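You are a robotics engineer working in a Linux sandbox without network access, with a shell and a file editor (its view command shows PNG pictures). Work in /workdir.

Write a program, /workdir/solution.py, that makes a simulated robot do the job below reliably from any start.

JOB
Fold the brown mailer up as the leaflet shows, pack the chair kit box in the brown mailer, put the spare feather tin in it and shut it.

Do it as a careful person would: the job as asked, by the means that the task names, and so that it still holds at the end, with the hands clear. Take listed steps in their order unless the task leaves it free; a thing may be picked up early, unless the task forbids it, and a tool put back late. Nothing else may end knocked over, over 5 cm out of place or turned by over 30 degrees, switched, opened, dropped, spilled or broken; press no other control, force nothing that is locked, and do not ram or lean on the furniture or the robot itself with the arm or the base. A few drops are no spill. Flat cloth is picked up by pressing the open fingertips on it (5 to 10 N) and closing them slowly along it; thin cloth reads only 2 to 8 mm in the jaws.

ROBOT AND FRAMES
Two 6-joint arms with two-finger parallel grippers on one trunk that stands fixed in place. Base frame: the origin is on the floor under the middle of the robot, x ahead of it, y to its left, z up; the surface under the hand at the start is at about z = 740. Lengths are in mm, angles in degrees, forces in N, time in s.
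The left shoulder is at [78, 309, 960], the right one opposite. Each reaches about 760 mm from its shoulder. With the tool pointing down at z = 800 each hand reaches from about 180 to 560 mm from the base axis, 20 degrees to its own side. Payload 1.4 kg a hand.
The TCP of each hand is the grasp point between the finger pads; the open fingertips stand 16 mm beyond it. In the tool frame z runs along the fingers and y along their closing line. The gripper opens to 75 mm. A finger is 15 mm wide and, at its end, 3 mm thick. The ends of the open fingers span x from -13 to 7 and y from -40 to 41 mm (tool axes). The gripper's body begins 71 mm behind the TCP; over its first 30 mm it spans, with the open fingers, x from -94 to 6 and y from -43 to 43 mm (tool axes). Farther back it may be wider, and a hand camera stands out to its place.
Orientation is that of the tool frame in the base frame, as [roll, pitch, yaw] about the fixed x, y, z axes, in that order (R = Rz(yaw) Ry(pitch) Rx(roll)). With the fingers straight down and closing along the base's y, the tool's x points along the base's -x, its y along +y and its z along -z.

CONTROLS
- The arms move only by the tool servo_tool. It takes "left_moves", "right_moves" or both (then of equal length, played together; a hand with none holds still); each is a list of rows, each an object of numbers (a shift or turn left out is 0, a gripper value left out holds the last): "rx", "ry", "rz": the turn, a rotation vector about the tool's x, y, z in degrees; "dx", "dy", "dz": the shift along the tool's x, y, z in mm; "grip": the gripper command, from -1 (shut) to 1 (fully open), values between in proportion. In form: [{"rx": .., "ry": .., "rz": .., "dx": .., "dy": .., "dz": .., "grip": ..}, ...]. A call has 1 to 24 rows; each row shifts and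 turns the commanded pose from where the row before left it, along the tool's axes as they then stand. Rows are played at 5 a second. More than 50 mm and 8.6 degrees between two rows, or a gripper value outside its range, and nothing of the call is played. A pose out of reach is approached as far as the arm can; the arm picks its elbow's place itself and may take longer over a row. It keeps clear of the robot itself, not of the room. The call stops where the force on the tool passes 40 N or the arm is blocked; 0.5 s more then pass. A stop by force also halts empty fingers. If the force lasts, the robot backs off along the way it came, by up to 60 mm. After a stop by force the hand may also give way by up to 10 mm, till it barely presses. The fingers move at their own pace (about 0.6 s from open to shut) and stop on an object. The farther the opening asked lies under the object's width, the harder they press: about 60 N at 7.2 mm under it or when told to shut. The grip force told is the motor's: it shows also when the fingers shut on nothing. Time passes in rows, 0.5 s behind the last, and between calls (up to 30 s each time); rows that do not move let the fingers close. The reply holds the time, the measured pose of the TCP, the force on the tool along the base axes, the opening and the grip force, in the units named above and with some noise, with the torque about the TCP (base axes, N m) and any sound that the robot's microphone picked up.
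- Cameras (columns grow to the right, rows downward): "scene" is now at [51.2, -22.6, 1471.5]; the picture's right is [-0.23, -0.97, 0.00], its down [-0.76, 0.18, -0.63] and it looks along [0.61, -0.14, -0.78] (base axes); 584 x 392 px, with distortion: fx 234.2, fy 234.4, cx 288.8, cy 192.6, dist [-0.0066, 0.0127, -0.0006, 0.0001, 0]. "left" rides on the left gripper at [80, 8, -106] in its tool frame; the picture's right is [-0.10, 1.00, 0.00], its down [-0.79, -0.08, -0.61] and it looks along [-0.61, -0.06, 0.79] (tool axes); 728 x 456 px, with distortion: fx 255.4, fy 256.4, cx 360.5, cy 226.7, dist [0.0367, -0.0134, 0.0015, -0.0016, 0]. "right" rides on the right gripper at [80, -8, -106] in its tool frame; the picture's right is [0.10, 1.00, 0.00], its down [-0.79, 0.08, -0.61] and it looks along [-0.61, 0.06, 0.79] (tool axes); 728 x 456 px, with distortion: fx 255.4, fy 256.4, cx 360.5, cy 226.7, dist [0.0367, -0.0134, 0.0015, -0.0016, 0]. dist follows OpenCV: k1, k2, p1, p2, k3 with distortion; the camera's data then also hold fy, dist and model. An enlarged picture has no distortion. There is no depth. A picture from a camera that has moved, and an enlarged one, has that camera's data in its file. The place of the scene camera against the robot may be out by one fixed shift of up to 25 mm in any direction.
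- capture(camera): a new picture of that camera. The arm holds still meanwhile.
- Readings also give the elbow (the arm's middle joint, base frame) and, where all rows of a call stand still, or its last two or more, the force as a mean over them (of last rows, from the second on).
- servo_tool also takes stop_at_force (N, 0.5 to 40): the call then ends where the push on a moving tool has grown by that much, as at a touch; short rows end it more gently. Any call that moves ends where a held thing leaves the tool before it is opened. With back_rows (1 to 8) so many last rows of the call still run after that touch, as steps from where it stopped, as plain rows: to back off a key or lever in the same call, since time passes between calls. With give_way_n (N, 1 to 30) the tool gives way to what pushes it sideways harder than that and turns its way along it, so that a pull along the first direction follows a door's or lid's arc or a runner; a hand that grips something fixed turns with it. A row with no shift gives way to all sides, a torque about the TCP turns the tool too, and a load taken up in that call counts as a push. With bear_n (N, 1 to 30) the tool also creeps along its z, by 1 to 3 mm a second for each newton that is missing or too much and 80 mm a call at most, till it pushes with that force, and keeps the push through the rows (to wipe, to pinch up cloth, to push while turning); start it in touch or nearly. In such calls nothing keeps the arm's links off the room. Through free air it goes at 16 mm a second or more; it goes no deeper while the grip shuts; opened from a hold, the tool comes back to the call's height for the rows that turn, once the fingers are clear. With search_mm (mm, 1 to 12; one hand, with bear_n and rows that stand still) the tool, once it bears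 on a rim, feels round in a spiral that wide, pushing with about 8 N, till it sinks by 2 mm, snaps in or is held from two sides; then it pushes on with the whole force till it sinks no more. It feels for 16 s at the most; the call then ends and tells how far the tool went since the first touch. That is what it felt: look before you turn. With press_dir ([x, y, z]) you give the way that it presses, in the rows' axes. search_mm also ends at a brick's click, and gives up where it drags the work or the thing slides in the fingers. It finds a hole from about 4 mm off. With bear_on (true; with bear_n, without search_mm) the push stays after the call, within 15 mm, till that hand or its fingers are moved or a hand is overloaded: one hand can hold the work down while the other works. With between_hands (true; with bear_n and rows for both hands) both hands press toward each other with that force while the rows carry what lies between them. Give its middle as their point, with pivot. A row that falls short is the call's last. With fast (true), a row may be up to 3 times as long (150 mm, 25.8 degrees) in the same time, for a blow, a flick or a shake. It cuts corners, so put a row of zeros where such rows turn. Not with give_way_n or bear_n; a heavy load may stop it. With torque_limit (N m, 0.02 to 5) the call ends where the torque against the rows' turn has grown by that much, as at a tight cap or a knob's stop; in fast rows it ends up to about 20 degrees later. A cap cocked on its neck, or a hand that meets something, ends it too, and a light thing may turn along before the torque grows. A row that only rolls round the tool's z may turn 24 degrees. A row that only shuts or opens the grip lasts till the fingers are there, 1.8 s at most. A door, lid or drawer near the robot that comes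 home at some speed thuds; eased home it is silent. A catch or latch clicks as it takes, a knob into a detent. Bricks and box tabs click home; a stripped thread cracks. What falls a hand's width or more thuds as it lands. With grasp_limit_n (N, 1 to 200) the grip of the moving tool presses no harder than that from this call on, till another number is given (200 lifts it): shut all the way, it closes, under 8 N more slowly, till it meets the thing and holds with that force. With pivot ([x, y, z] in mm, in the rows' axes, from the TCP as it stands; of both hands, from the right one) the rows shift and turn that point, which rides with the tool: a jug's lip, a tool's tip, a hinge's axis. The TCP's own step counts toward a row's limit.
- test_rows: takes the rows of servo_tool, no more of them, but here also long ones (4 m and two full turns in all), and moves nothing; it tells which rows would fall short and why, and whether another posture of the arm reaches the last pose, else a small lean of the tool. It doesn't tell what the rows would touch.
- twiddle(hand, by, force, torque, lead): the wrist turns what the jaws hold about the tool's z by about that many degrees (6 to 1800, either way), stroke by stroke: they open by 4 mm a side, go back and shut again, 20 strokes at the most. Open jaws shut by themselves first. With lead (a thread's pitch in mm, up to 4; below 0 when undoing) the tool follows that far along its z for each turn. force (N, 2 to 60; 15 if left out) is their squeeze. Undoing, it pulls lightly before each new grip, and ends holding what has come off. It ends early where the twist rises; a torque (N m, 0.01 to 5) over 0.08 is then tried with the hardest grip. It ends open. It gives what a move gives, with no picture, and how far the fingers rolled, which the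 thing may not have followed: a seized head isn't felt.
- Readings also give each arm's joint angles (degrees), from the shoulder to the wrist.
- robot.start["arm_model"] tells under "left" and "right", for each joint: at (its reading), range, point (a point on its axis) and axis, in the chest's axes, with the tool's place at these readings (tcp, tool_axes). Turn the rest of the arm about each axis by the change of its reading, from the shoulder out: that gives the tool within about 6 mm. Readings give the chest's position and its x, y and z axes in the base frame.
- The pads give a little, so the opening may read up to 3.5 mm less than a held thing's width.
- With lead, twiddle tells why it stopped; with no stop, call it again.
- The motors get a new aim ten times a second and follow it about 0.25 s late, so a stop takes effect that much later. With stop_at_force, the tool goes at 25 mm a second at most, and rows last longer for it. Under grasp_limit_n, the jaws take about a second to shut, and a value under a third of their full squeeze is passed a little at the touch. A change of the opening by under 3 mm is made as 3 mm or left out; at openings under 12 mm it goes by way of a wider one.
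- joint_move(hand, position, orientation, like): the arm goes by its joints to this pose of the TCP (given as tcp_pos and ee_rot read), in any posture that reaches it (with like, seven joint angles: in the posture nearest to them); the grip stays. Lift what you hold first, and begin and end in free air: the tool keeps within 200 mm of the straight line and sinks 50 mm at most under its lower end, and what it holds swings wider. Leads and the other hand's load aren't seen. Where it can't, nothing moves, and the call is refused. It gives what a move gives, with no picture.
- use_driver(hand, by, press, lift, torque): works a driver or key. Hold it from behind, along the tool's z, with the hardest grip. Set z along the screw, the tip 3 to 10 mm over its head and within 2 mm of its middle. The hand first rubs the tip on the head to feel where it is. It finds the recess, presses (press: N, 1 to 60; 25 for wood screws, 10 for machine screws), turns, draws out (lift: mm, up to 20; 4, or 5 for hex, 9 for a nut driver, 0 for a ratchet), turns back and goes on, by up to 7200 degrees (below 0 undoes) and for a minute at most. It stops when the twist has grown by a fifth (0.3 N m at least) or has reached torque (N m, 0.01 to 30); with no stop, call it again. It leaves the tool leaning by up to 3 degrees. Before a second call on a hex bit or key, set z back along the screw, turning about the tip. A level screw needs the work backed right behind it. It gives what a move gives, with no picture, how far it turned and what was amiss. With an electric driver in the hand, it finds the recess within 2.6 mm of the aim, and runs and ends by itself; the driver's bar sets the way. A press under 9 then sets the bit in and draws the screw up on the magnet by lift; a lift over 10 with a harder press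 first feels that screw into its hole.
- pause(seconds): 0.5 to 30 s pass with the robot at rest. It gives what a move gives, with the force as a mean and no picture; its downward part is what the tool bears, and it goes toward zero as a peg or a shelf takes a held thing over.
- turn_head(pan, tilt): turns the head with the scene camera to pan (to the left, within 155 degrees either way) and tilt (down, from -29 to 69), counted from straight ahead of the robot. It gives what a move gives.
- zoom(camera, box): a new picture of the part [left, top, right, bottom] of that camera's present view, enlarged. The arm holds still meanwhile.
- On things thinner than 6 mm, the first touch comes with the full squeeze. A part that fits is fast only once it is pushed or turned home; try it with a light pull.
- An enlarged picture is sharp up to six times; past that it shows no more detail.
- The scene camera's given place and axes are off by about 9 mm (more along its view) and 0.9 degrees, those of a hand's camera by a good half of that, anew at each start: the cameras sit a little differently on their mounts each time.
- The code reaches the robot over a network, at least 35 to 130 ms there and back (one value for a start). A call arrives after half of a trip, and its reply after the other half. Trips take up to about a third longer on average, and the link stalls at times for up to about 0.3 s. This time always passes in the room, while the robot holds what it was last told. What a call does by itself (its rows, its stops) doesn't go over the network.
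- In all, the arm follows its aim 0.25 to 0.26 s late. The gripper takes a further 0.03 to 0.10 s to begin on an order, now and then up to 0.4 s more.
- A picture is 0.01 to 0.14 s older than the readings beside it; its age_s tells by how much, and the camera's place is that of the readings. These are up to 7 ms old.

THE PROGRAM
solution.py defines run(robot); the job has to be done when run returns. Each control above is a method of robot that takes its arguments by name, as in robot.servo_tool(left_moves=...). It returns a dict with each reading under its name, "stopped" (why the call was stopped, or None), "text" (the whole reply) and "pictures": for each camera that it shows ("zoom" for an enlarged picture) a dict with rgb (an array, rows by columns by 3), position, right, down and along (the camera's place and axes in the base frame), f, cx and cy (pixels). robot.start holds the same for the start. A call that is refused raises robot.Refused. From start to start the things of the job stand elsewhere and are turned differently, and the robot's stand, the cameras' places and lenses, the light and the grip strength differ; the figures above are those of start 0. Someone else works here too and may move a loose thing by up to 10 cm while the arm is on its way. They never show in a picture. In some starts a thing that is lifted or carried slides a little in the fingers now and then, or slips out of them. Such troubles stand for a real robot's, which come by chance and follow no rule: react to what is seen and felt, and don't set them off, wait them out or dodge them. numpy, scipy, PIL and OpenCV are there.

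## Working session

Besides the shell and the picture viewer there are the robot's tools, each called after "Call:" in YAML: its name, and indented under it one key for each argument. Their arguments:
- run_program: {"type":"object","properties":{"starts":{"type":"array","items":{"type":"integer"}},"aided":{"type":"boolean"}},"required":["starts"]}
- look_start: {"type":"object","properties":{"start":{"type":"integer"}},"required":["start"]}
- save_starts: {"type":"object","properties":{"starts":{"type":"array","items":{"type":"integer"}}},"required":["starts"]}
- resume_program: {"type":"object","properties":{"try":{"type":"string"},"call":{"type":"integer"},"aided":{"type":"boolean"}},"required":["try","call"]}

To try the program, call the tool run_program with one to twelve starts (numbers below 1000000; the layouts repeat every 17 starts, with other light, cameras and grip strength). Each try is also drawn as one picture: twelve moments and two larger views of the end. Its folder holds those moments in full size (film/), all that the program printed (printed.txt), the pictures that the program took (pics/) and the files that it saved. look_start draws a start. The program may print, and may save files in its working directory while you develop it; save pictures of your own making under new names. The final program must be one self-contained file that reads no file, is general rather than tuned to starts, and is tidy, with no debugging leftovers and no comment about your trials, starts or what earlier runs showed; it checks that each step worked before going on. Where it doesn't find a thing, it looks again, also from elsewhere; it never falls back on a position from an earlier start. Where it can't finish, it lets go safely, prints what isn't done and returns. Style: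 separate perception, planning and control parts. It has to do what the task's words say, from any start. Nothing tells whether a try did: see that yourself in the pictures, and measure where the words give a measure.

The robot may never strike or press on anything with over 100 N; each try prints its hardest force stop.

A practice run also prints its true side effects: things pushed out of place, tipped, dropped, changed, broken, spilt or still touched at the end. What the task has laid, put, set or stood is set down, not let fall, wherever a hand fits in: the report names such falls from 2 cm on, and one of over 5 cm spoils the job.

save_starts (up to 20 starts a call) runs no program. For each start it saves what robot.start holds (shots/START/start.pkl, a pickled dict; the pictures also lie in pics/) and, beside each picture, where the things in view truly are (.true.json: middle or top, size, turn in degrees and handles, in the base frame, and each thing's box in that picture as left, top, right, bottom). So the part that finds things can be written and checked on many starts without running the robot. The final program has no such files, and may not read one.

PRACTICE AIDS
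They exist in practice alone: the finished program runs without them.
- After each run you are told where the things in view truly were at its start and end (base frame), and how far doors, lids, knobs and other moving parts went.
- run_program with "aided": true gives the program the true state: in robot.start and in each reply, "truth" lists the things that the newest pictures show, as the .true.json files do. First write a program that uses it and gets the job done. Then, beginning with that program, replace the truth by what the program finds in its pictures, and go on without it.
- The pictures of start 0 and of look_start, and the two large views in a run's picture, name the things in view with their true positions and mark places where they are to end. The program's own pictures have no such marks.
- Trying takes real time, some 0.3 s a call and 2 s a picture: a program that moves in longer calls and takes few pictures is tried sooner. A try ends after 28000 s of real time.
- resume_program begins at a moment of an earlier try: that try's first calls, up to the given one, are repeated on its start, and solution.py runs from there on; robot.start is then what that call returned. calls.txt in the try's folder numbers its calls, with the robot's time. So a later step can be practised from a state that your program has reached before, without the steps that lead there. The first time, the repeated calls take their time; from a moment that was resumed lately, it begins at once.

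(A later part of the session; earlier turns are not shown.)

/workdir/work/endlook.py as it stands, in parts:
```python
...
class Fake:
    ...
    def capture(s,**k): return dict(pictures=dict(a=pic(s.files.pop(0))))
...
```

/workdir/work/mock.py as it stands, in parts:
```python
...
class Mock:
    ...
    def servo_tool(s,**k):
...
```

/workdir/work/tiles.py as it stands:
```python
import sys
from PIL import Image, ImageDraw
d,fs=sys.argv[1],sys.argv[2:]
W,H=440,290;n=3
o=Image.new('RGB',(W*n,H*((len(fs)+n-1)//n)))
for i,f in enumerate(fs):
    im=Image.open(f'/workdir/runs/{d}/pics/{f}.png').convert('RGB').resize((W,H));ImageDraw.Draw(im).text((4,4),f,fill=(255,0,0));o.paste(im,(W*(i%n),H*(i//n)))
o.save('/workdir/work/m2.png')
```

View /workdir/work/m2.png

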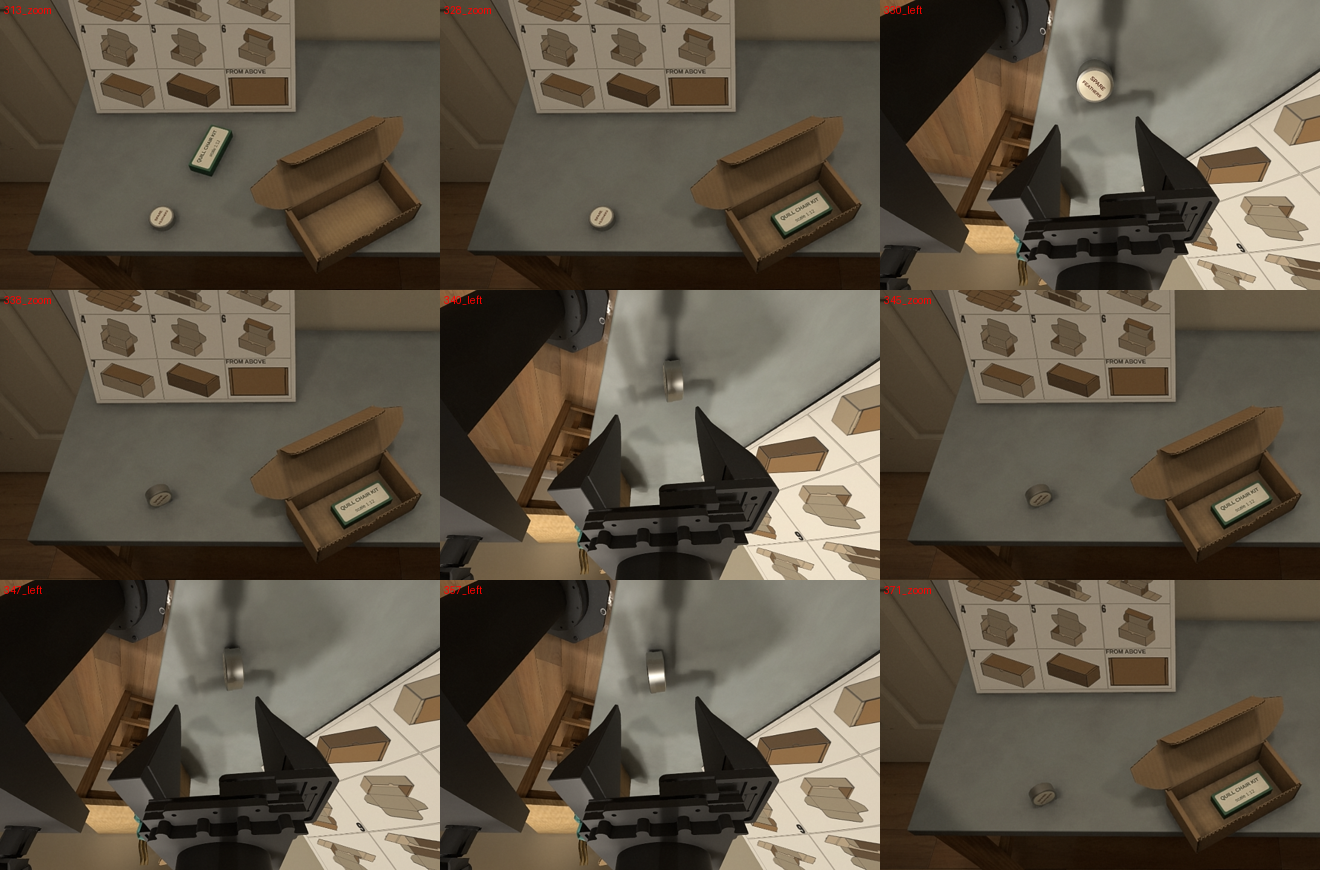

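```bash
cd /workdir; grep -n -i "tin\b\|TIN_\|GRIP_FORCE\|RELEASE\b\|SIZES" src/*.py | cut -c1-170; cat src/z_dev.py
```

```text
src/a_model.py:1:"""Folds a die-cut mailer, packs the kit box and the tin in it and shuts it.
src/a_model.py:348:KIT_SIZE, TIN_SIZE = vec(105, 46, 22), vec(45, 45, 19)
src/b_see.py:209:SIZES = {'kit': KIT_SIZE, 'tin': TIN_SIZE}
src/b_see.py:211:          'tin': edge_samples([(20.5 * cosd(a), 20.5 * sind(a)) for a in range(0, 360, 18)], 11)}
src/b_see.py:212:# The tin's metal rim may be darker or brighter than its label, so the step to the dark is at either edge of the rim.
src/b_see.py:213:RIMS = {'kit': (0,), 'tin': (0, 2.3)}
src/b_see.py:217:    """The spot of the kit box or the tin within an area (two corners), by the cream label on its top, and how well it fits."""
src/b_see.py:222:        places = grid(xs, ys, TABLE_Z + floor + SIZES[name][2])
src/b_zeyes.py:58:        if self.look_at_goods(SIZES):
src/b_zeyes.py:59:            raise Trouble('the kit box or the tin was not found')
src/b_zeyes.py:109:            """The leaflet, and for the tin also the kit box's label."""
src/b_zeyes.py:112:            if name == 'tin' and 'kit' not in missing:
src/c_keys.py:285:GRIP_FORCE = {'kit': 20, 'tin': 15}
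src/c_keys.py:286:SLOTS = {'kit': vec(0, -25, CARD), 'tin': vec(0, 54, CARD)}
src/c_keys.py:287:RELEASE = 55
src/c_keys.py:343:    return SLOTS[name] + (packed['kit'][1] - SLOTS['kit'][1]) * Y if name == 'tin' else SLOTS[name]
src/c_plan.py:9:RADII = {'kit': norm(KIT_SIZE[:2]) / 2, 'tin': TIN_SIZE[0] / 2}
src/c_plan.py:30:        half = SIZES[name] / 2
src/c_plan.py:80:            others, sizes = arm_shape(OTHER[hand], other.posture(joint_aim(other, beside, place)[0]), beside.width)
src/c_plan.py:81:            margins += [(norm(a[:, -ARM_BALLS:, None] - b[:, None, ::2]) - radii[-ARM_BALLS:, None] - sizes[::2]).min((1, 2)) - 15
src/c_plan.py:124:        gap = (np.hypot(beside, np.maximum(swept[..., 2] - TABLE_Z - SIZES[name][2], 0)) - radii).min((1, 2))
src/c_plan.py:283:            if min(*joint_margin(q[i]), *trunk_gap('left', q[i, :2], opening), *trunk_gap('left', q[i], RELEASE)) > 3:
src/c_plan.py:284:                gaps = np.r_[self.clearance(q[i, :2], opening), self.clearance(q[i, 2:], RELEASE)]
src/c_plan.py:286:                gaps = np.r_[gaps + 10 * on_floor, self.clearance((q[i, 2:-2] + q[i, 3:-1]) / 2, RELEASE)]
src/d_move.py:312:        opening, rise = (RELEASE + 2, self.way_out()) if name in eyes.packed else (75, 70 * Z)
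src/d_move.py:319:        turned = 0 if seen is None or name == 'tin' else wrap(seen[2] - yaw, 180)
src/d_move.py:326:        if abs(self.rig.grip('left', [0] * 6, grasp_limit_n=GRIP_FORCE[name]) - SIZES[name][1] + 1) > 4:
src/d_move.py:332:        if self.rig.width('left') > TIN_SIZE[0] - 10:
src/d_move.py:345:        self.rig.grip('left', [RELEASE] * 3)
src/d_move.py:346:        self.rig.move('left', [shifted(opened(last, RELEASE), rise) for rise in (35 * Z, self.way_out())], 15)
src/e_job.py:59:        steps += [Step(f'pack the {name}', partial(self.pack, name), partial(self.is_packed, name), 5) for name in ('kit', 'tin')]
src/e_job.py:93:        raise Trouble('the mailer, the leaflet, the kit box and the tin were not all found')
src/z_dev.py:75:    s,f=_good(view,name,*a,**k);t=truth_spot({'kit':'chair kit box','tin':'spare feather tin'}[name])


# ---------------------------------------------------------------- DEV TAIL
import pickle, time, glob, os, traceback
np.set_printoptions(precision=1, suppress=True, linewidth=190)
DEV = dict(n=0, truth=None, G=None, states={}, log=[], t0=time.time())
def pname(n):
    w=n.replace('brown mailer','').split();s={'left':1,'right':-1}.get(w[0]);r=' '.join(w[1:] if s else w)
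    r={'front wall':'front','back wall':'back','tuck flap':'tuck','outer wall':'outer','wall top':'top','inner wall':'inner','lid wing':'wing'}.get(r,r)
    return (r,s) if s else r
def short(n): return n[:2] if isinstance(n,str) else 'rl'[n[1]>0]+''.join(w[0] for w in n[0].split())
def tidy(s): return re.sub(r'\[ ','[',re.sub(r'\.(?=[ \]])','',re.sub(' +',' ',s)))
LOG=open('dev.txt','w')
def say(*a):
    LOG.write(tidy(' '.join(map(str,a)))+'\n');LOG.flush()
class Spy:
    def __init__(s,robot): s.r=robot;s.start=robot.start;s.Refused=robot.Refused
    def __getattr__(s,name):
        def call(**k):
            DEV['n']+=1;r=getattr(s.r,name)(**k)
            if r.get('truth'):
                DEV['truth']=r['truth']
                for t in r['truth']:
                    if 'brown' not in t['name'] and 'centre' in t:
                        c=vec(*t['centre']);o=DEV.setdefault(t['name'],c)
                        if norm(c-o)>1.6 and not DEV.get('carrying'): say('   MOVED',DEV['n'],t['name'],o,c-o);DEV[t['name']]=c
            if 'time_s' in r: DEV['time']=r['time_s']
            if name=='joint_move': say('   anchor',DEV['n'],k['hand'],vec(*r[k['hand']+'_tcp_pos'])-k['position'],r['stopped'])
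            if name=='servo_tool':
                for l in r['text'].split('\n'):
                    if re.search('stopped|heard|out of reach|refused',l): say('   >>',DEV['n'],l[:170])
            return r
        return call
def truth_spot(name='brown mailer'):
    t=[t for t in DEV['truth'] or [] if t['name']==name]
    if not t: return None
    s=vec(*t[0]['centre'][:2],t[0]['yaw']+90*(name=='brown mailer'))
    if DEV['G'] is None: return s
    return vec(*chain(DEV['G'],on_table(s))[0][:2],wrap(s[2]+rvec(DEV['G'][1])[2]))
def truth_angles(): return {pname(t['name']):t['now'] for t in DEV['truth'] or [] if 'now' in t}
def report(eyes):
    T=truth_angles();s=truth_spot();o=[]
    for n in PANELS:
        b=eyes.angles.get(n,0)
        if abs(b)>2 or abs(T.get(n,0))>2: o.append('%s%.0f'%(short(n),b)+('(%.0f)'%T[n] if n in T and abs(T[n]-b)>2.5 else '?'*(bool(T) and n not in T)))
    return '%s%s %s'%(eyes.spot.round(),'' if s is None else ' e%s'%(eyes.spot-s),' '.join(o))
_track=track_mailer
def track_mailer(*a):
    t=_track(*a);DEV['fits'].append('%.2f:%.0f'%(t.fit,t.score))
    v=a[0].view;pickle.dump(dict(n=DEV['n'],picture=v.picture if DEV.get('last')!=DEV['n'] else None,pose=v.pose,arms=DEV['arms'] if DEV.get('last')!=DEV['n'] else None,args=a[1:],got=tuple(t),ts=truth_spot(),ta=truth_angles()),LOOKS);LOOKS.flush();DEV['last']=DEV['n']
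    return t
LOOKS=open('looks.pkl','wb')
DEV['fits']=[]
_look=Eyes.look
def look(s,*a,**k):
    DEV['fits']=[];DEV['arms']=[tuple(np.float32(x) for x in a) for a in s.rig.in_sight()]
    try: _look(s,*a,**k)
    finally: say('  look',DEV['n'],'/'.join(DEV['fits']),report(s))
Eyes.look=look
_survey=Eyes.survey
def survey(s,*a):
    try: _survey(s,*a)
    except Trouble as e: say('survey',a,e);raise
    t=truth_spot()
    if t is not None: DEV['G']=chain(on_table(s.spot),inverse(on_table(t)))
    say('survey',s.spot,'leaflet',s.room.leaflet,'table',s.room.table,s.room.goods)
Eyes.survey=survey
_shift=Eyes.shift_world
def shift_world(s,d):
    _shift(s,d)
    if DEV['G'] is not None: DEV['G']=chain((d,np.eye(3)),DEV['G'])
Eyes.shift_world=shift_world
_good=spot_good
def spot_good(view,name,*a,**k):
    s,f=_good(view,name,*a,**k);t=truth_spot({'kit':'chair kit box','tin':'spare feather tin'}[name])
    say('   good',DEV['n'],name,s.round(),'%.2f'%f,'' if t is None else 'e%s'%vec(*(s-t)[:2],wrap(s[2]-t[2],180)*(name=='kit')));return s,f
_fit=fit_calibration
def fit_calibration(h,S):
    c,m=_fit(h,S);say('  cal',h,len(S),'misfit',m,'offsets',c.values[0],'base',c.values[4]);return c,m
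_sight=Eyes.sighting
def sighting(s,h):
    try: return _sight(s,h)
    except Trouble as e: say('   sighting',DEV['n'],e);raise
Eyes.sighting=sighting
_play=Rig.play
def play(s,hand,aims,*a,**k):
    try: _play(s,hand,aims,*a,**k)
    finally:
        if DEV.get('eyes') is not None and DEV['eyes'].spot is not None:
            P=inverse(on_table(DEV['eyes'].spot));c=s.calibrations[hand];a=chain(P,c.posture(solve(hand,s.pose(hand)))[:2]);b=chain(P,c.posture(solve(hand,s.aims[hand][:2]))[:2])
            fr=[f for f in traceback.extract_stack() if f.name not in('play','move','grip','move_hold','travel','go','go_to')][-1]
            say('     .',DEV['n'],fr.name,hand[0],len(aims),'tip',(a[0]+a[1]@TIP).round(),'lead',(b[0]+b[1]@TIP-a[0]-a[1]@TIP).round(),'%.1f'%norm(rvec(a[1].T@b[1])),'F',(P[1]@s.reading[hand+'_force']).round(),'w',s.width(hand))
Rig.play=play
for _n in ('take','carry','set_aside'):
    def _wrap(f,n):
        def g(s,*a): say('  ',n,DEV['n'],*[tuple(x) if isinstance(x,tuple) else x for x in a]);return f(s,*a)
        return g
    setattr(Hands,_n,_wrap(getattr(Hands,_n),_n))
_place=Hands.place_blank
def place_blank(s):
    st=_place(s);say('   stance',DEV['n'],*st);return st
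Hands.place_blank=place_blank
_transfer=Hands.transfer
def transfer(s,*a):
    DEV['carrying']=True
    try: _transfer(s,*a)
    finally: DEV['carrying']=False
Hands.transfer=transfer
def plain(job,index):
    e,h=job.eyes,job.hands
    return dict(index=index,cal={k:c.values if c.fitted else None for k,c in job.rig.calibrations.items()},aims={k:tuple(a) for k,a in job.rig.aims.items()},
      reading={k:v for k,v in job.rig.reading.items() if k not in('pictures','truth')},mounts=e.mounts,fix=e.fix,wide=(e.wide.picture,e.wide.pose),spot=e.spot,angles=dict(e.angles),
      room=(e.room.table,e.room.leaflet,dict(e.room.goods)),hold=h.hold and (tuple(h.hold.clamp),)+tuple(h.hold[1:]),packed=dict(e.packed),laid=set(job.laid),clicks=(job.rig.clicks,dict(job.clicks_before)),G=DEV['G'])
def restore(robot,S):
    job=Job.__new__(Job);real=robot.start;robot.start=dict(S['reading'],pictures={h:S['wide'][0] for h in SIDE});job.__init__(robot);e=job.eyes
    for k,v in S['cal'].items():
        if v is not None: job.rig.calibrations[k]=Calibration(k,v)
    job.rig.aims={k:Aim(*a) for k,a in S['aims'].items()};e.mounts,e.fix,e.spot,e.angles=S['mounts'],S['fix'],S['spot'],S['angles']
    e.wide=View(*S['wide']).balance(TABLE_MIDDLE);e.room=Room(*S['room'][:2]);e.room.goods=S['room'][2];job.hands=Hands(job.rig,e)
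    job.hands.hold=S['hold'] and Hold(Clamp(*S['hold'][0]),*S['hold'][1:]);e.packed=S['packed'];job.laid=S.get('laid',set());DEV['G']=S['G'];job.rig.clicks,job.clicks_before=S.get('clicks',(0,{s:-1 for s in (1,-1) if is_locked(e.angles,s)}));return job
def run(robot):
    robot=Spy(robot);index=0
    if CFG.get('resume'):
        name,call=CFG['resume'];S=pickle.load(open(glob.glob('/workdir/runs/%s*/states.pkl'%name)[0],'rb'))[call];DEV['n']=call;job=restore(robot,S);index=S['index']
    else:
        job=Job(robot);job.survey()
    DEV['eyes']=job.eyes;titles=[st.title for st in job.steps()];fails=0
    def save(i): DEV['states'][DEV['n']]=plain(job,i);pickle.dump(DEV['states'],open('states.pkl','wb'))
    def attempt(st):
        i=titles.index(st.title);save(i)
        if i>=CFG.get('until',99): raise SystemExit('until')
        def action():
            nonlocal fails
            say('STEP',i,st.title,'call',DEV['n'],'t=%s'%DEV.get('time'),'real %.0f'%(time.time()-DEV['t0']),job.eyes.packed or '');print(i,end=' ')
            try: st.action()
            except Trouble as e:
                say('TROUBLE',DEV['n'],e,[f.name for f in traceback.extract_tb(e.__traceback__)][2:]);fails+=1
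                if fails>CFG.get('fails',99): raise SystemExit('trouble %s'%e)
                raise
        Job.attempt(job,st._replace(action=action))
    job.attempt=attempt
    try:
        if CFG.get('test'): return CFG['test'](job)
        job.work();save(99);print('TODO' if job.todo() else 'DONE',[st.title for st in job.todo()[:1]])
    except (Trouble,SystemExit) as e: print('GAVE UP',e);say('GAVE UP',e)
    except Exception as e: say(traceback.format_exc()[-900:]);raise
    say('END',DEV['n'],DEV.get('time'),'real %.0f'%(time.time()-DEV['t0']),report(job.eyes))
```

```bash
cd /workdir; grep -n "def carry" -B2 -A42 src/c_plan.py; grep -n "^def packing_ways" -B16 -A22 src/c_keys.py; sed -n 1,75p src/c_keys.py
```

```text
257-        raise Trouble(f'no free way was found for the {self.hand} hand')
258-
259:    def carry(self, name, start, yaw, opening, rise, ends):
260-        """The keys (in the world) that come down by rise, grasp a good and take it, low, along the best of these ends.
261-
262-        An end is a list of points for the good and its azimuth at them, or None where any will do.
263-        Near the robot's body the hand may lean away from it.
264-        """
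265-        options, turns = [], range(0, 360, 180 if name == 'kit' else 30)
266-        for points, final in ends:
267-            low = np.linspace(start + 30 * Z, points[0], 8)
268-            low[1:-1, 0] = np.maximum(low[1:-1, 0], NEAR_BODY + np.interp(low[1:-1, 1], [100, 200], [-55, 35]))
269-            way, shares = [start, *low, *points[1:]], np.r_[0, np.linspace(0, 1, 8), np.ones(len(points) - 1)]
270-            for tilt, turned, lean in product((15, 0, 28), turns, (0, 7) if start[0] < NEAR_BODY + 50 else (0,)):
271-                azimuth = turned + (yaw if name == 'kit' else final or 0)
272-                for spin in (0, 40, -40) if final is None else wrap(final - azimuth) + np.array([0, 360, -360]):
273-                    keys = [grasp_key(point, azimuth + spin * t, tilt, lean * (1 - t)) for point, t in zip(way, shares)]
274-                    cost = abs(spin) / 60 + norm(np.diff(way, axis=0)).sum() / 150 + (tilt > 20) * 2 + lean / 2
275-                    options.append(([shifted(keys[0], rise)] + keys, cost))
276-        poses = [np.array([[key[i] for key in keys] for keys, cost in options]) for i in (0, 1)]
277-        q = self.calibration.joints_for((poses[0] - poses[1] @ TIP, poses[1]))
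278-        costs = np.array([cost for keys, cost in options]) + norm(np.maximum(16 - joint_margin(q), 0))
279-        best = np.inf, None
280-        for i in np.argsort(costs)[:120]:
281-            if costs[i] >= best[0]:
282-                break
283-            if min(*joint_margin(q[i]), *trunk_gap('left', q[i, :2], opening), *trunk_gap('left', q[i], RELEASE)) > 3:
284-                gaps = np.r_[self.clearance(q[i, :2], opening), self.clearance(q[i, 2:], RELEASE)]
285-                on_floor = poses[0][i, :, 2] < TABLE_Z + 20
286-                gaps = np.r_[gaps + 10 * on_floor, self.clearance((q[i, 2:-2] + q[i, 3:-1]) / 2, RELEASE)]
287-                if gaps.min() > 2:
288-                    best = min(best, (costs[i] + norm(np.maximum(16 - gaps, 0)), i))
289-        if best[1] is None:
290-            raise NoWay(f'no way was found to carry the {name}')
291-        return options[best[1]][0]
330-        key = fork(lid, tuck, (a + b) / 2, (a - b) / norm(a - b), norm(a - b) - 1, force)
331-        return key._replace(p=key.p - 1.5 * key.R[:, 2])
332-    low, slope = min(angles['lid'], 32), -8 + 0.6 * max(angles['lid'] - 20, 0)
333-    catch = [one(angles['lid'], min(angles['tuck'], 78), 35, slope, 52, 2, 5.5), one(low + 8, 92, 35, slope, 50, 2),
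334-             one(max(0, low + 10), 104, 35, slope, 44, 2), both(max(15, low + 12), 106, 20, 3)]
335-    lower = [both(30, 108, 24, 3), both(45, 112, 26, 3.5), both(56, 115, 26, 3.5), both(62, 115, 26, 3.5),
336-             both(67, 114, 26, 3.5), one(70, 110, -26, 26, 56, 5), one(76, 100, -26, 22, 75, 5),
337-             one(84, 100, -26, 15, 75, 7), one(92, 100, -26, 10, 75, 7), one(92, 100, -26, 10, 75, 14)]
338-    return lower[-4:] if angles['lid'] > 70 else catch + [key for key in lower if key.card['lid'] > low + 12]
339-
340-
341-def slot_for(name, packed):
342-    """The goods lie in a row that has to leave room for the lid's wings at both ends."""
343-    return SLOTS[name] + (packed['kit'][1] - SLOTS['kit'][1]) * Y if name == 'tin' else SLOTS[name]
344-
345-
346:def packing_ways(slot, inside):
347-    """Low round the left wing, over the left wall, and down in front of the tuck flap's edge."""
348-    down = [slot + 25 * Z, slot - 2 * Z]
349-    over = [*np.linspace((-16, 140, 92), slot + (-16, 0, 89), 3), slot + (-10, 0, 55)]
350-    lane = [(130, 250, 30), (45, 244, 30), (21, 234, 30), (6, 218, 30), (3, 190, 35)]
351-    ways = [[lane[max(i, entry)] for i in range(len(lane))] + [(0, 175, 92), *over, *down] for entry in range(len(lane))]
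352-    return np.array([down] if inside else ways)
353-
354-
355-def grasp_key(point, azimuth, tilt, lean=0):
356-    """The jaws round a good whose underside's middle is at the point; the kit box lies along the azimuth."""
357-    return Key(point + (6 + lean / 2) * Z, rot(Y, lean) @ tool(azimuth, tilt), KIT_SIZE[1], grip=0)
358-
359-
360-# ---------------------------------------------------------------- the stages of the job
361-
362-# What a stage needs room for: the keys of the working hand, those that the other hand holds the mailer with, and
363-# the mailer's shape; and the spot on the table that suits both arms best where nothing is in the way.
364-Stage = namedtuple('Stage', 'hand keys holds shape best clamp', defaults=(None, None))
365-WORK_SPOT = vec(372, -135, 2)
366-RAISED_BACK = {'back': 88, ('back ear', 1): -33, ('back ear', -1): -33}
367-
368-

# ======================================================================================
# Planning: the strokes of the hands, in the frame of the thing they work on
# ======================================================================================

NO_FORCE = np.zeros(3)
# A key pose of the fingertips. Its point lies between them, or on one of them (finger +1 or -1). They are to push
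# with force there; grip is the opening asked for, if not their width; card holds the hinge angles at that moment.
Key = namedtuple('Key', 'p R width force finger grip card', defaults=(0, NO_FORCE, 0, None, {}))


def eased(key):
    return key._replace(force=NO_FORCE)


def shifted(key, shift):
    return key._replace(p=key.p + shift, force=NO_FORCE)


def drawn_back(key, distance):
    return shifted(key, -distance * key.R[:, 2])


def tipped(key, R, pivot, shift):
    return key._replace(p=pivot + R @ (key.p - pivot) + shift, R=R @ key.R, force=NO_FORCE)


def opened(key, width):
    return key._replace(width=width, grip=None, force=NO_FORCE)


def placed(key, spot):
    """A key of the mailer's frame in the world."""
    place = on_table(spot)
    return Key(*chain(place, key[:2]), key.width, place[1] @ key.force, key.finger, key.grip, key.card)


def asked_opening(key):
    return key.width if key.grip is None else key.grip


def spread(keys, step, degrees):
    """The keys with as many between them as it takes to keep each step, and each change of the opening, small."""
    out = keys[:1]
    for a, b in zip(keys, keys[1:]):
        grips = asked_opening(a), asked_opening(b)
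        n = max(steps_needed(a, b, step, degrees), int(np.ptp(grips) / 4))
        for t in np.arange(1, n + 1) / n:
            width, force, grip = (x + (y - x) * t for x, y in ((a.width, b.width), (a.force, b.force), grips))
            out.append(Key(*between(a, b, t), width, force, b.finger, grip))
    return out


def push(angles, name, u, v, R, force=0):
    """The shut fingertips against the outer face of a panel, at the point (u, v) of the blank."""
    p, inward = on_panel(angles, name, u, v)
    tips = 2.5 * abs(R[:, 1] @ inward) + 5.5 * abs(R[:, 0] @ inward)
    return Key(p - inward * (CARD / 2 + tips), R, 0, force * inward, card=angles)


def touch_down(key):
    """From above into touch; only then the force is built up."""
    return [shifted(key, 8 * Z), shifted(key, -4 * Z), key]


DRAG_LAG = 22
DRAG_KEYS = [Key(vec(u, 0, CARD), tool(azimuth, 0), 75, -8 * Z) for u in (0, 85, 165) for azimuth in (0, 45, -45)]


# ---------------------------------------------------------------- the front wall

class Stance(namedtuple('Stance', 'hand v tilt roll lean')):
    """A way to pinch the front wall: the hand, where along the wall, its sideways tilt, the side that its camera is on,
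    and how far it leans inward at the end of a stroke."""
```

```bash
cd /workdir; cat > solution.py <<'P'
import numpy as np
def tin(r):
    return [(t['centre'], t.get('yaw')) for t in r.get('truth', []) if 'tin' in t['name']]
def run(robot):
    r = robot.start
    print({k: r[k] for k in r if k.startswith('left_') and 'elbow' not in k})
    r = robot.capture(camera='left'); print(tin(r))
    robot.zoom(camera='left', box=[230, 130, 500, 300])
    for i in range(3):
        r = robot.servo_tool(left_moves=[dict(grip=-1)] * (6 if i == 0 else 2), grasp_limit_n=15)
        print(r['time_s'], r['left_width'], r['left_gripper_force'], r['left_tcp_pos'], r['left_force'], tin(r))
        r = robot.zoom(camera='left', box=[230, 130, 500, 300]); print(tin(r))
P
```

```text
(no output)
```

Call:
resume_program:
  try: "136_start204"
  call: 285
  aided: true

```text
start 204: the program ran to its end; ended at 697 s after 8 calls; force stops 0; side effects: none; picture: runs/137_start204/film.png
truly, at the start (base frame, mm): brown mailer middle [408.0, -193.0, 741.0], turned -100.0 degrees; chair kit box middle [512.0, 184.0, 751.0], turned -18.0 degrees; brown mailer inside top [412.0, -193.0, 743.0], turned -100.0 degrees; spare feather tin middle [347.0, 88.0, 749.0], turned -21.0 degrees; brown mailer front wall middle [326.0, -178.0, 741.0], turned to 0.0 degrees (shut 90.0, open 0.0); brown mailer right front ear middle [306.0, -299.0, 741.0], turned to -0.0 degrees (shut 90.0, open 0.0); brown mailer right outer wall middle [384.0, -327.0, 741.0], turned to -0.0 degrees (shut 90.0, open 0.0); brown mailer right wall top middle [378.0, -362.0, 741.0], turned to -0.0 degrees (shut 90.0, open 0.0); brown mailer left front ear middle [349.0, -58.0, 741.0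], turned to -0.0 degrees (shut 90.0, open 0.0); brown mailer back wall middle [491.0, -208.0, 741.0], turned to -0.0 degrees (shut 90.0, open 0.0); brown mailer right back ear middle [468.0, -328.0, 741.0], turned to 0.0 degrees (shut 90.0, open 0.0); brown mailer left outer wall middle [433.0, -59.0, 741.0], turned to -0.0 degrees (shut 90.0, open 0.0); brown mailer right inner wall middle [372.0, -396.0, 741.0], turned to -0.0 degrees (shut 90.0, open 0.0); brown mailer left wall top middle [439.0, -24.0, 741.0], turned to -0.0 degrees (shut 90.0, open 0.0); brown mailer left back ear middle [511.0, -87.0, 741.0], turned to 0.0 degrees (shut 90.0, open 0.0); brown mailer lid middle [572.0, -222.0, 741.0], turned to -0.0 degrees (shut 90.0, open 0.0)
truly, at the end (base frame, mm): brown mailer middle [357.0, -85.0, 741.0], turned -60.0 degrees; chair kit box middle [368.0, -105.0, 754.0], turned -59.0 degrees; brown mailer inside top [360.0, -83.0, 743.0], turned -60.0 degrees; spare feather tin middle [400.0, 276.0, 749.0], turned -22.0 degrees; brown mailer left lid wing middle [364.0, 52.0, 851.0], turned to 0.4 degrees (shut 90.0, open 0.0); brown mailer left outer wall middle [305.0, 4.0, 774.0], turned to 89.6 degrees (shut 90.0, open 0.0); brown mailer left wall top middle [307.0, 1.0, 806.0], turned to 93.9 degrees (shut 90.0, open 0.0); brown mailer back wall middle [402.0, -59.0, 774.0], turned to 89.1 degrees (shut 90.0, open 0.0); brown mailer lid middle [422.0, -48.0, 851.0], turned to -26.3 degrees (shut 90.0, open 0.0); mailer leaflet middle [709.0, 229.0, 873.0], turned -89.0 degrees; brown mailer tuck flap middle [423.0, -47.0, 915.0], turned to 73.7 degrees (shut 90.0, open 0.0); brown mailer front wall middle [312.0, -111.0, 774.0], turned to 89.4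 degrees (shut 90.0, open 0.0); brown mailer right inner wall middle [405.0, -169.0, 775.0], turned to 86.9 degrees (shut 90.0, open 0.0); brown mailer right lid wing middle [480.0, -148.0, 851.0], turned to 0.4 degrees (shut 90.0, open 0.0); brown mailer right wall top middle [407.0, -172.0, 806.0], turned to 92.5 degrees (shut 90.0, open 0.0); brown mailer right outer wall middle [409.0, -175.0, 774.0], turned to 89.6 degrees (shut 90.0, open 0.0)
truly, parts that move: brown mailer front wall turns from 90 (shut) to 0 (open) degrees: 0 at the start, 0 to 130.9 on the way, 89.4 at the end; brown mailer right front ear turns from 90 (shut) to 0 (open) degrees: -0 at the start, -0.1 to 150.7 on the way, 89.4 at the end; brown mailer right outer wall turns from 90 (shut) to 0 (open) degrees: -0 at the start, -0 to 90.4 on the way, 89.6 at the end; brown mailer right wall top turns from 90 (shut) to 0 (open) degrees: -0 at the start, -0.1 to 97.8 on the way, 92.5 at the end; brown mailer left front ear turns from 90 (shut) to 0 (open) degrees: -0 at the start, -0 to 151.1 on the way, 89.4 at the end; brown mailer back wall turns from 90 (shut) to 0 (open) degrees: -0 at the start, -0.1 to 160.5 on the way, 89.1 at the end; brown mailer right back ear turns from 90 (shut) to 0 (open) degrees: 0 at the start, -70.9 to 150.6 on the way, 89.4 at the end; brown mailer left outer wall turns from 90 (shut) to 0 (open) degrees: -0 at the start, -0.1 to 90.4 on the way, 89.6 at the end
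{'left_tcp_pos': [357.1, 258.5, 774.8], 'left_ee_rot': [-179.1, 16.3, 122.5], 'left_force': [-1.3, -0.4, 11.3], 'left_ft_torque': [0.23, -0.27, 0.02], 'left_width': 74.9, 'left_gripper_force': 0.1, 'left_joint angles': [7.0, 21.4, 0.0, 130.0, 18.8, 76.9, -49.6]}
[([401.0, 287.0, 749.0], -19.0)]
695.0 0.0 45.6 [361.9, 258.4, 764.9] [0.2, -0.6, 1.6] [([400.0, 276.0, 749.0], -22.0)]
[([400.0, 276.0, 749.0], -22.0)]
696.2 0.0 46.1 [361.8, 258.4, 764.9] [-0.1, 0.0, 1.9] [([400.0, 276.0, 749.0], -22.0)]
[([400.0, 276.0, 749.0], -22.0)]
697.3 0.0 46.3 [361.7, 258.4, 764.8] [0.6, -0.1, 1.9] [([400.0, 276.0, 749.0], -22.0)]
[([400.0, 276.0, 749.0], -22.0)]
```

```bash
cd /workdir; ls runs/137_start204/pics | grep png | tr '\n' ' '; python work/tiles.py 137_start204 $(ls runs/137_start204/pics | grep png | sed 's/.png//' | tail -9)
```

```text
333_left.png 334_zoom.png 336_zoom.png 338_zoom.png 340_zoom.png 
```

View /workdir/work/m2.png

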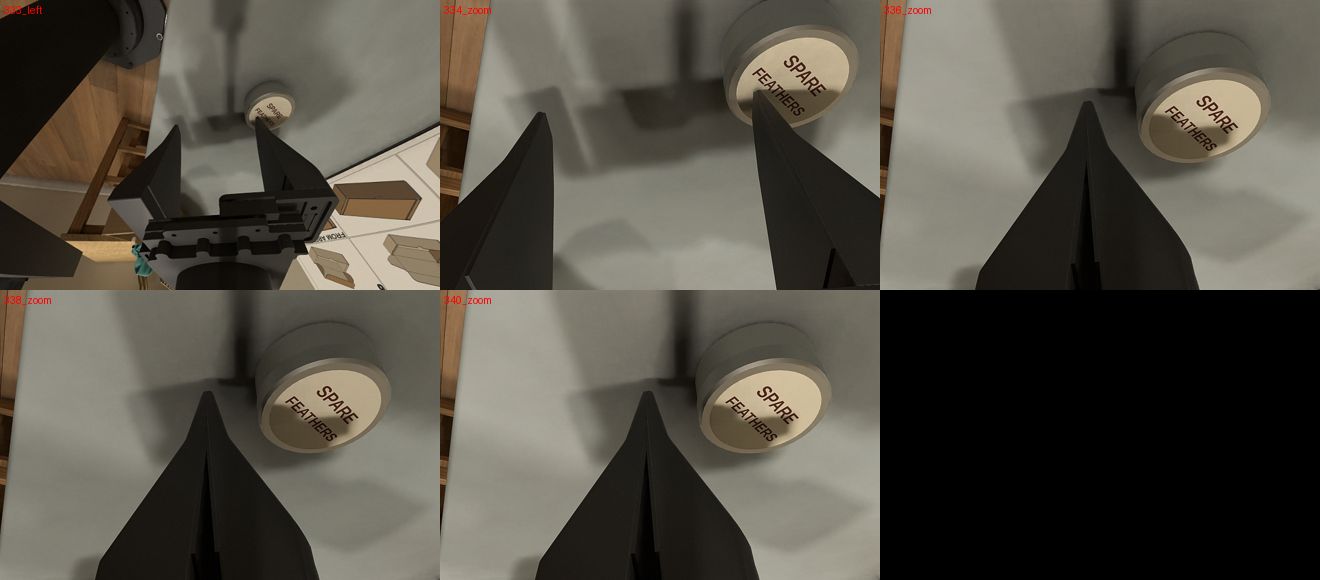

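```bash
cd /workdir; sed -n 200,262p src/b_see.py; sed -n 92,150p src/b_zeyes.py; grep -n "def hand_view" -A22 src/b_zeyes.py; sed -n 1,135p src/d_move.py
```

```text
    grey = np.nan_to_num(np.sign(np.minimum(0.2 - np.abs(view.read(view.brown, points)), view.read(view.light, points) - 0.4)))
    behind = apply(inverse(on_table(leaflet)), points)
    grey[(behind[..., 0] > 0) & (behind[..., 1] > -230) | (points[..., 0] < 210)] = 0
    grey[card_gap(stacked(panel_poses({})), apply(inverse(on_table(blank)), points.reshape(-1, 3))).reshape(grey.shape) < 10] = 0
    fit = cv2.matchTemplate(grey.astype(np.float32), np.ones((TABLE_SIZE // 5).astype(int), np.float32), cv2.TM_CCORR)
    i, j = np.unravel_index(fit.argmax(), fit.shape)
    return vec(xs[i], ys[j])


SIZES = {'kit': KIT_SIZE, 'tin': TIN_SIZE}
LABELS = {'kit': edge_samples(mirrored([(-49, 19.5), (49, 19.5)]), 11),
          'tin': edge_samples([(20.5 * cosd(a), 20.5 * sind(a)) for a in range(0, 360, 18)], 11)}
# The tin's metal rim may be darker or brighter than its label, so the step to the dark is at either edge of the rim.
RIMS = {'kit': (0,), 'tin': (0, 2.3)}


def spot_good(view, name, area, floor=0.0, ignore=None):
    """The spot of the kit box or the tin within an area (two corners), by the cream label on its top, and how well it fits."""
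    (points, normals), yaws = LABELS[name], np.arange(-90, 90, 5) if name == 'kit' else np.zeros(1)
    for cell, gap in ((2.5, 3.5), (0.5, 1.5)):
        n, best = int(62 / cell), (-np.inf, None)
        xs, ys = (np.arange(low - n * cell, high + n * cell, cell) for low, high in zip(*area))
        places = grid(xs, ys, TABLE_Z + floor + SIZES[name][2])
        plan = np.where(ignore(places) if ignore else False, np.nan, view.read(view.pale, places))
        windows = np.lib.stride_tricks.sliding_window_view(plan, (len(xs) - 2 * n, len(ys) - 2 * n))
        for yaw in yaws:
            def ring(offset):
                rows, columns, _ = np.round((points + offset * normals) @ rot(Z, yaw).T / cell).astype(int).T + n
                return windows[rows, columns]
            contrast = np.nan_to_num(np.max([ring(rim - gap) - ring(rim + gap) for rim in RIMS[name]], 0))
            fit = np.sort(np.tanh(contrast / 0.4), 0)[:len(points) * 2 // 3].mean(0)
            i, j = np.unravel_index(fit.argmax(), fit.shape)
            if fit[i, j] > best[0]:
                best = fit[i, j], vec(xs[n + i], ys[n + j], yaw)
        fit, spot = best
        area, yaws = (spot[:2] - 5, spot[:2] + 5), spot[2] + (np.arange(-5, 6) if name == 'kit' else np.zeros(1))
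    return spot, fit


# ---------------------------------------------------------------- the mailer while it is folded

def card_samples():
    """Points on the rim of both faces of every panel: panel, place, outward normal and the crease they lie on."""
    names, rows = list(PANELS), []
    for index, (name, panel) in enumerate(PANELS.items()):
        for point, normal in zip(*edge_samples(panel.outline, 8, 5)):
            crease = -1
            for other, part in PANELS.items():
                if part.parent and name in (other, part.parent) and abs((point - part.hinge) @ np.cross(part.axis, Z)) < 0.2:
                    crease = names.index(other)
            rows += [(index, point + depth * Z, normal, crease) for depth in (0, CARD)]
    return [np.array(column) for column in zip(*rows)]


CARD_SAMPLES = card_samples()
DIRECTIONS = 12


class Evidence:
    """What one picture says for or against a guess at the mailer's place and hinge angles."""

    def __init__(self, view, hiding, table_corner):
        height, width = view.light.shape
            if tracks[-1].fit > GOOD_FIT or hidden and tracks[0].fit > POOR_FIT:
                break
        best = tracks[-1] if tracks[-1].fit > GOOD_FIT else tracks[0]
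        if best.fit <= POOR_FIT:
            raise Trouble('the mailer does not look as expected')
        self.spot, self.angles = best.spot, settled(best.angles)

    def in_mailer(self, spot):
        return (spot - self.spot) @ rot(Z, self.spot[2])

    def look_at_goods(self, names):
        """Finds these goods, on the table or in the mailer; gives the names of those that are not to be seen."""
        room, missing = self.room, []
        area = room.table + [0, 400], room.table + TABLE_SIZE
        view = self.close_up(mesh(*zip(*area), [TABLE_Z]))

        def misleading(name, points):
            """The leaflet, and for the tin also the kit box's label."""
            x, y, _ = np.moveaxis(apply(inverse(on_table(room.leaflet)), points), -1, 0)
            ruled_out = (x > 0) & (y > -220 - 0.3 * x)
            if name == 'tin' and 'kit' not in missing:
                middle, yaw = self.good_place('kit')
                ruled_out |= box_gap(((points - middle) @ rot(Z, yaw))[..., :2], KIT_SIZE[:2] / 2) < -3
            return ruled_out
        for name in sorted(names):
            spot, fit = spot_good(view, name, area, ignore=partial(misleading, name))
            u, v, _ = self.in_mailer(spot)
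            if fit < 0.5:
                missing.append(name)
            elif is_locked(self.angles, 1) and abs(u) < 45 and abs(v) < 90:
                self.packed[name] = self.in_mailer(spot_good(view, name, (spot[:2] - 5, spot[:2] + 5), CARD)[0])
                del room.goods[name]
            else:
                room.goods[name] = spot
        return missing

    def good_place(self, name):
        """The middle of a good's underside and the good's turn, in the world."""
        if name in self.packed:
            return apply(on_table(self.spot), vec(*self.packed[name][:2], CARD))[0], self.spot[2] + self.packed[name][2]
        return on_table(self.room.goods[name])[0], self.room.goods[name][2]

    def good_near(self, view, name, point, reach):
        """The spot of a good whose underside should be at that point, or None."""
        spot, fit = spot_good(view, name, (point[:2] - reach, point[:2] + reach), point[2] - TABLE_Z)
        return spot if fit > 0.3 else None
34:    def hand_view(self, hand):
35-        """A hand camera's picture, and the joint readings that go with it."""
36-        picture = self.robot.capture(camera=hand)['pictures'][hand]
37-        q = solve(hand, chain(camera_pose(picture), inverse(self.mounts[hand])))
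38-        return View(picture, self.rig.calibrations[hand].camera(q, self.mounts[hand])), q
39-
40-    def survey(self, pan, tilt):
41-        """Finds the blank, corrects the scene camera's pose by it, and finds the rest of the room."""
42-        self.robot.turn_head(pan=pan, tilt=tilt)
43-        self.fix = WORLD
44-        spot, fit = spot_blank(self.overview())
45-        if fit < 0.3:
46-            raise Trouble('the blank was not found')
47-        view = self.close_up(apply(on_table(spot), card_points({})))
48-        seen = camera_from_blank(view, spot)[0]
49-        yaw = rvec(view.pose[1] @ seen[1].T)[2]
50-        gauge = (view.pose[0] - rot(Z, yaw) @ seen[0]) * [1, 1, 0], rot(Z, yaw)
51-        self.spot = vec(*chain(gauge, on_table(spot))[0][:2], spot[2] + yaw)
52-        self.fix = chain(chain(gauge, seen), inverse(view.pose))
53-        self.wide.pose = chain(self.fix, self.wide.pose)
54-        leaflet, fit = spot_leaflet(self.wide)
55-        if fit < 1.2:
56-            raise Trouble('the leaflet was not found')


# ======================================================================================
# Control
# ======================================================================================

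Aim = namedtuple('Aim', 'p R opening')


def row_between(a, b):
    values = np.r_[a.R.T @ (b.p - a.p), rvec(a.R.T @ b.R), np.clip(b.opening / 37.5 - 1, -1, 1)]
    return dict(zip(('dx', 'dy', 'dz', 'rx', 'ry', 'rz', 'grip'), values.tolist()))


def straight(a, b, step, degrees):
    n = steps_needed(a, b, step, degrees)
    return [Aim(*between(a, b, k / n), a.opening + (b.opening - a.opening) * k / n) for k in range(1, n + 1)]


class Rig:
    """Turns keys into rows. Rows are relative, so it keeps what each hand was last told."""

    def __init__(self, robot):
        self.robot, self.reading, self.clicks, self.adrift = robot, robot.start, 0, set()
        self.calibrations = {hand: Calibration(hand) for hand in SIDE}
        self.aims = {hand: Aim(*self.pose(hand), self.width(hand)) for hand in SIDE}

    def pose(self, hand):
        orientation = Rotation.from_euler('xyz', self.reading[hand + '_ee_rot'], degrees=True)
        return vec(*self.reading[hand + '_tcp_pos']), orientation.as_matrix()

    def width(self, hand):
        return self.reading[hand + '_width']

    def posture(self, hand):
        return self.calibrations[hand].posture(solve(hand, self.pose(hand)))

    def tip(self, hand):
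        return apply(self.posture(hand), TIP)[0]

    def shape(self, hand):
        return arm_shape(hand, self.posture(hand), self.width(hand), True)

    def in_sight(self):
        """Points and radii that cover what the scene camera sees of the robot."""
        upper_arms = [(np.linspace(*self.posture(hand).joints[1:3], 9), np.full(9, 40)) for hand in SIDE]
        return [*map(self.shape, SIDE), *upper_arms, (apply(self.calibrations['right'].base, PLATE), np.full(len(PLATE), 8))]

    def note(self, reply):
        self.reading = reply
        self.clicks += bool(re.search(r'heard.*click', reply['text']))
        return reply['text']

    def pause(self, seconds):
        self.note(self.robot.pause(seconds=seconds))

    def play(self, hand, aims, pinching=False, slips=0, **options):
        """Plays the aims; card that slips out of a mere pinch is no reason to give up."""
        while aims:
            batch, aims = aims[:24], aims[24:]
            rows = [row_between(a, b) for a, b in zip([self.aims[hand]] + batch, batch)]
            text = self.note(self.robot.servo_tool(**{hand + '_moves': rows}, **options))
            self.aims[hand] = batch[-1]
            if self.reading['stopped']:
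                holding, row = self.aims[OTHER[hand]], re.search(r'stopped in row (\d+)', text)
                self.aims[hand] = Aim(*self.pose(hand), min(batch[-1].opening, self.width(hand)))
                self.aims[OTHER[hand]] = Aim(*self.pose(OTHER[hand]), holding.opening)
                self.adrift.update(SIDE)
                if not (pinching and row and 'left the tool' in text and slips < 5):
                    raise Trouble(f'the {hand} hand was stopped: {self.reading["stopped"]}')
                slips, rest = slips + 1, batch[int(row.group(1)) - 1:] + aims
                self.play(OTHER[hand], straight(self.aims[OTHER[hand]], holding, 10, 5), True, slips)
                aims = straight(self.aims[hand]._replace(opening=rest[0].opening), rest[0], 9, 5) + rest[1:]
            elif 'out of reach' in text:
                p, R = self.pose(hand)
                self.aims[hand] = Aim(batch[-1].p if 'short by 0.0 mm' in text else p, R, batch[-1].opening)
                self.adrift.add(hand)
                if aims or steps_needed(self.aims[hand], batch[-1], 25, 10) > 1:
                    raise (TooNear if "robot's body" in text else Trouble)(f'the {hand} hand fell short')

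    def move(self, hand, keys, step=12, degrees=5, **options):
        """Through keys that are given in the world."""
        aims = [self.aims[hand]]
        for key in spread(list(keys), step, degrees):
            q = np.clip(joint_aim(self.calibrations[hand], key)[1], *JOINT_RANGE.T)
            aim = Aim(*forward(hand, q)[:2], asked_opening(key))
            aims += straight(aims[-1], aim, 1.4 * step, 1.4 * degrees)
        self.play(hand, aims[1:], **options)

    def grip(self, hand, openings, **options):
        self.play(hand, [self.aims[hand]._replace(opening=opening) for opening in openings], **options)
        return self.width(hand)

    def travel(self, hand, route, opening):
        """Along straight lines in joint space, through free air, where the hand has to end up as it is told."""
        for goal in route:
            if hand in self.adrift:
                self.anchor(hand)
            start = solve(hand, self.aims[hand][:2])
            p, R = forward(hand, np.linspace(start, goal, 51))[:2]
            pace = max(norm(np.diff(p, axis=0)).max() / 46, norm(rvec(tr(R[:-1]) @ R[1:])).max() / 8.2)
            p, R = forward(hand, np.linspace(start, goal, int(50 * pace) + 2)[1:])[:2]
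            self.play(hand, [Aim(*pose, opening) for pose in zip(p, R)])
        if hand in self.adrift or steps_needed(self.pose(hand), self.aims[hand], 10, 3) > 1:
            self.anchor(hand)

    def anchor(self, hand):
        """After a stop or a shortfall it is not exactly known what the hand was told; a joint move settles that."""
        p, R, _ = self.aims[hand]
        with suppress(self.robot.Refused):
            self.note(self.robot.joint_move(hand=hand, position=p.tolist(), like=list(self.reading[hand + '_joint angles']),
                                            orientation=Rotation.from_matrix(R).as_euler('xyz', degrees=True).tolist()))
            self.adrift.discard(hand)

    def stow(self, hand):
        """From the start, before anything is known of the room: towards the shoulder, then out of the camera's view."""
        (p, R), centre = self.pose(hand), shoulder(hand)
        out = (p - centre) * [1, 1, 0]
        near = centre + out * min(1, 270 / norm(out)) + (max(p[2], 990) - centre[2]) * Z
        self.travel(hand, [solve(hand, (near, R)), PARKED[hand]], 75)

    def back_off(self, hand):
        """Out of whatever touch the hand is in: the load off, the fingers a little wider, and back the way they point."""
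        p, R = self.pose(hand)
        width = self.width(hand)
        opening = min(75, width + 22) if width > 1 else 0
        aims = straight(self.aims[hand], Aim(p, R, self.aims[hand].opening), 12, 5) + [Aim(p, R, opening)] * 4
        self.play(hand, aims + straight(aims[-1], Aim(p - 60 * R[:, 2] + 15 * Z, R, opening), 15, 5), pinching=True)


Hold = namedtuple('Hold', 'clamp spot angles')


class Hands:
    """What all steps need: ways through free air, a hold on the mailer, and putting it and the goods where they suit."""
```

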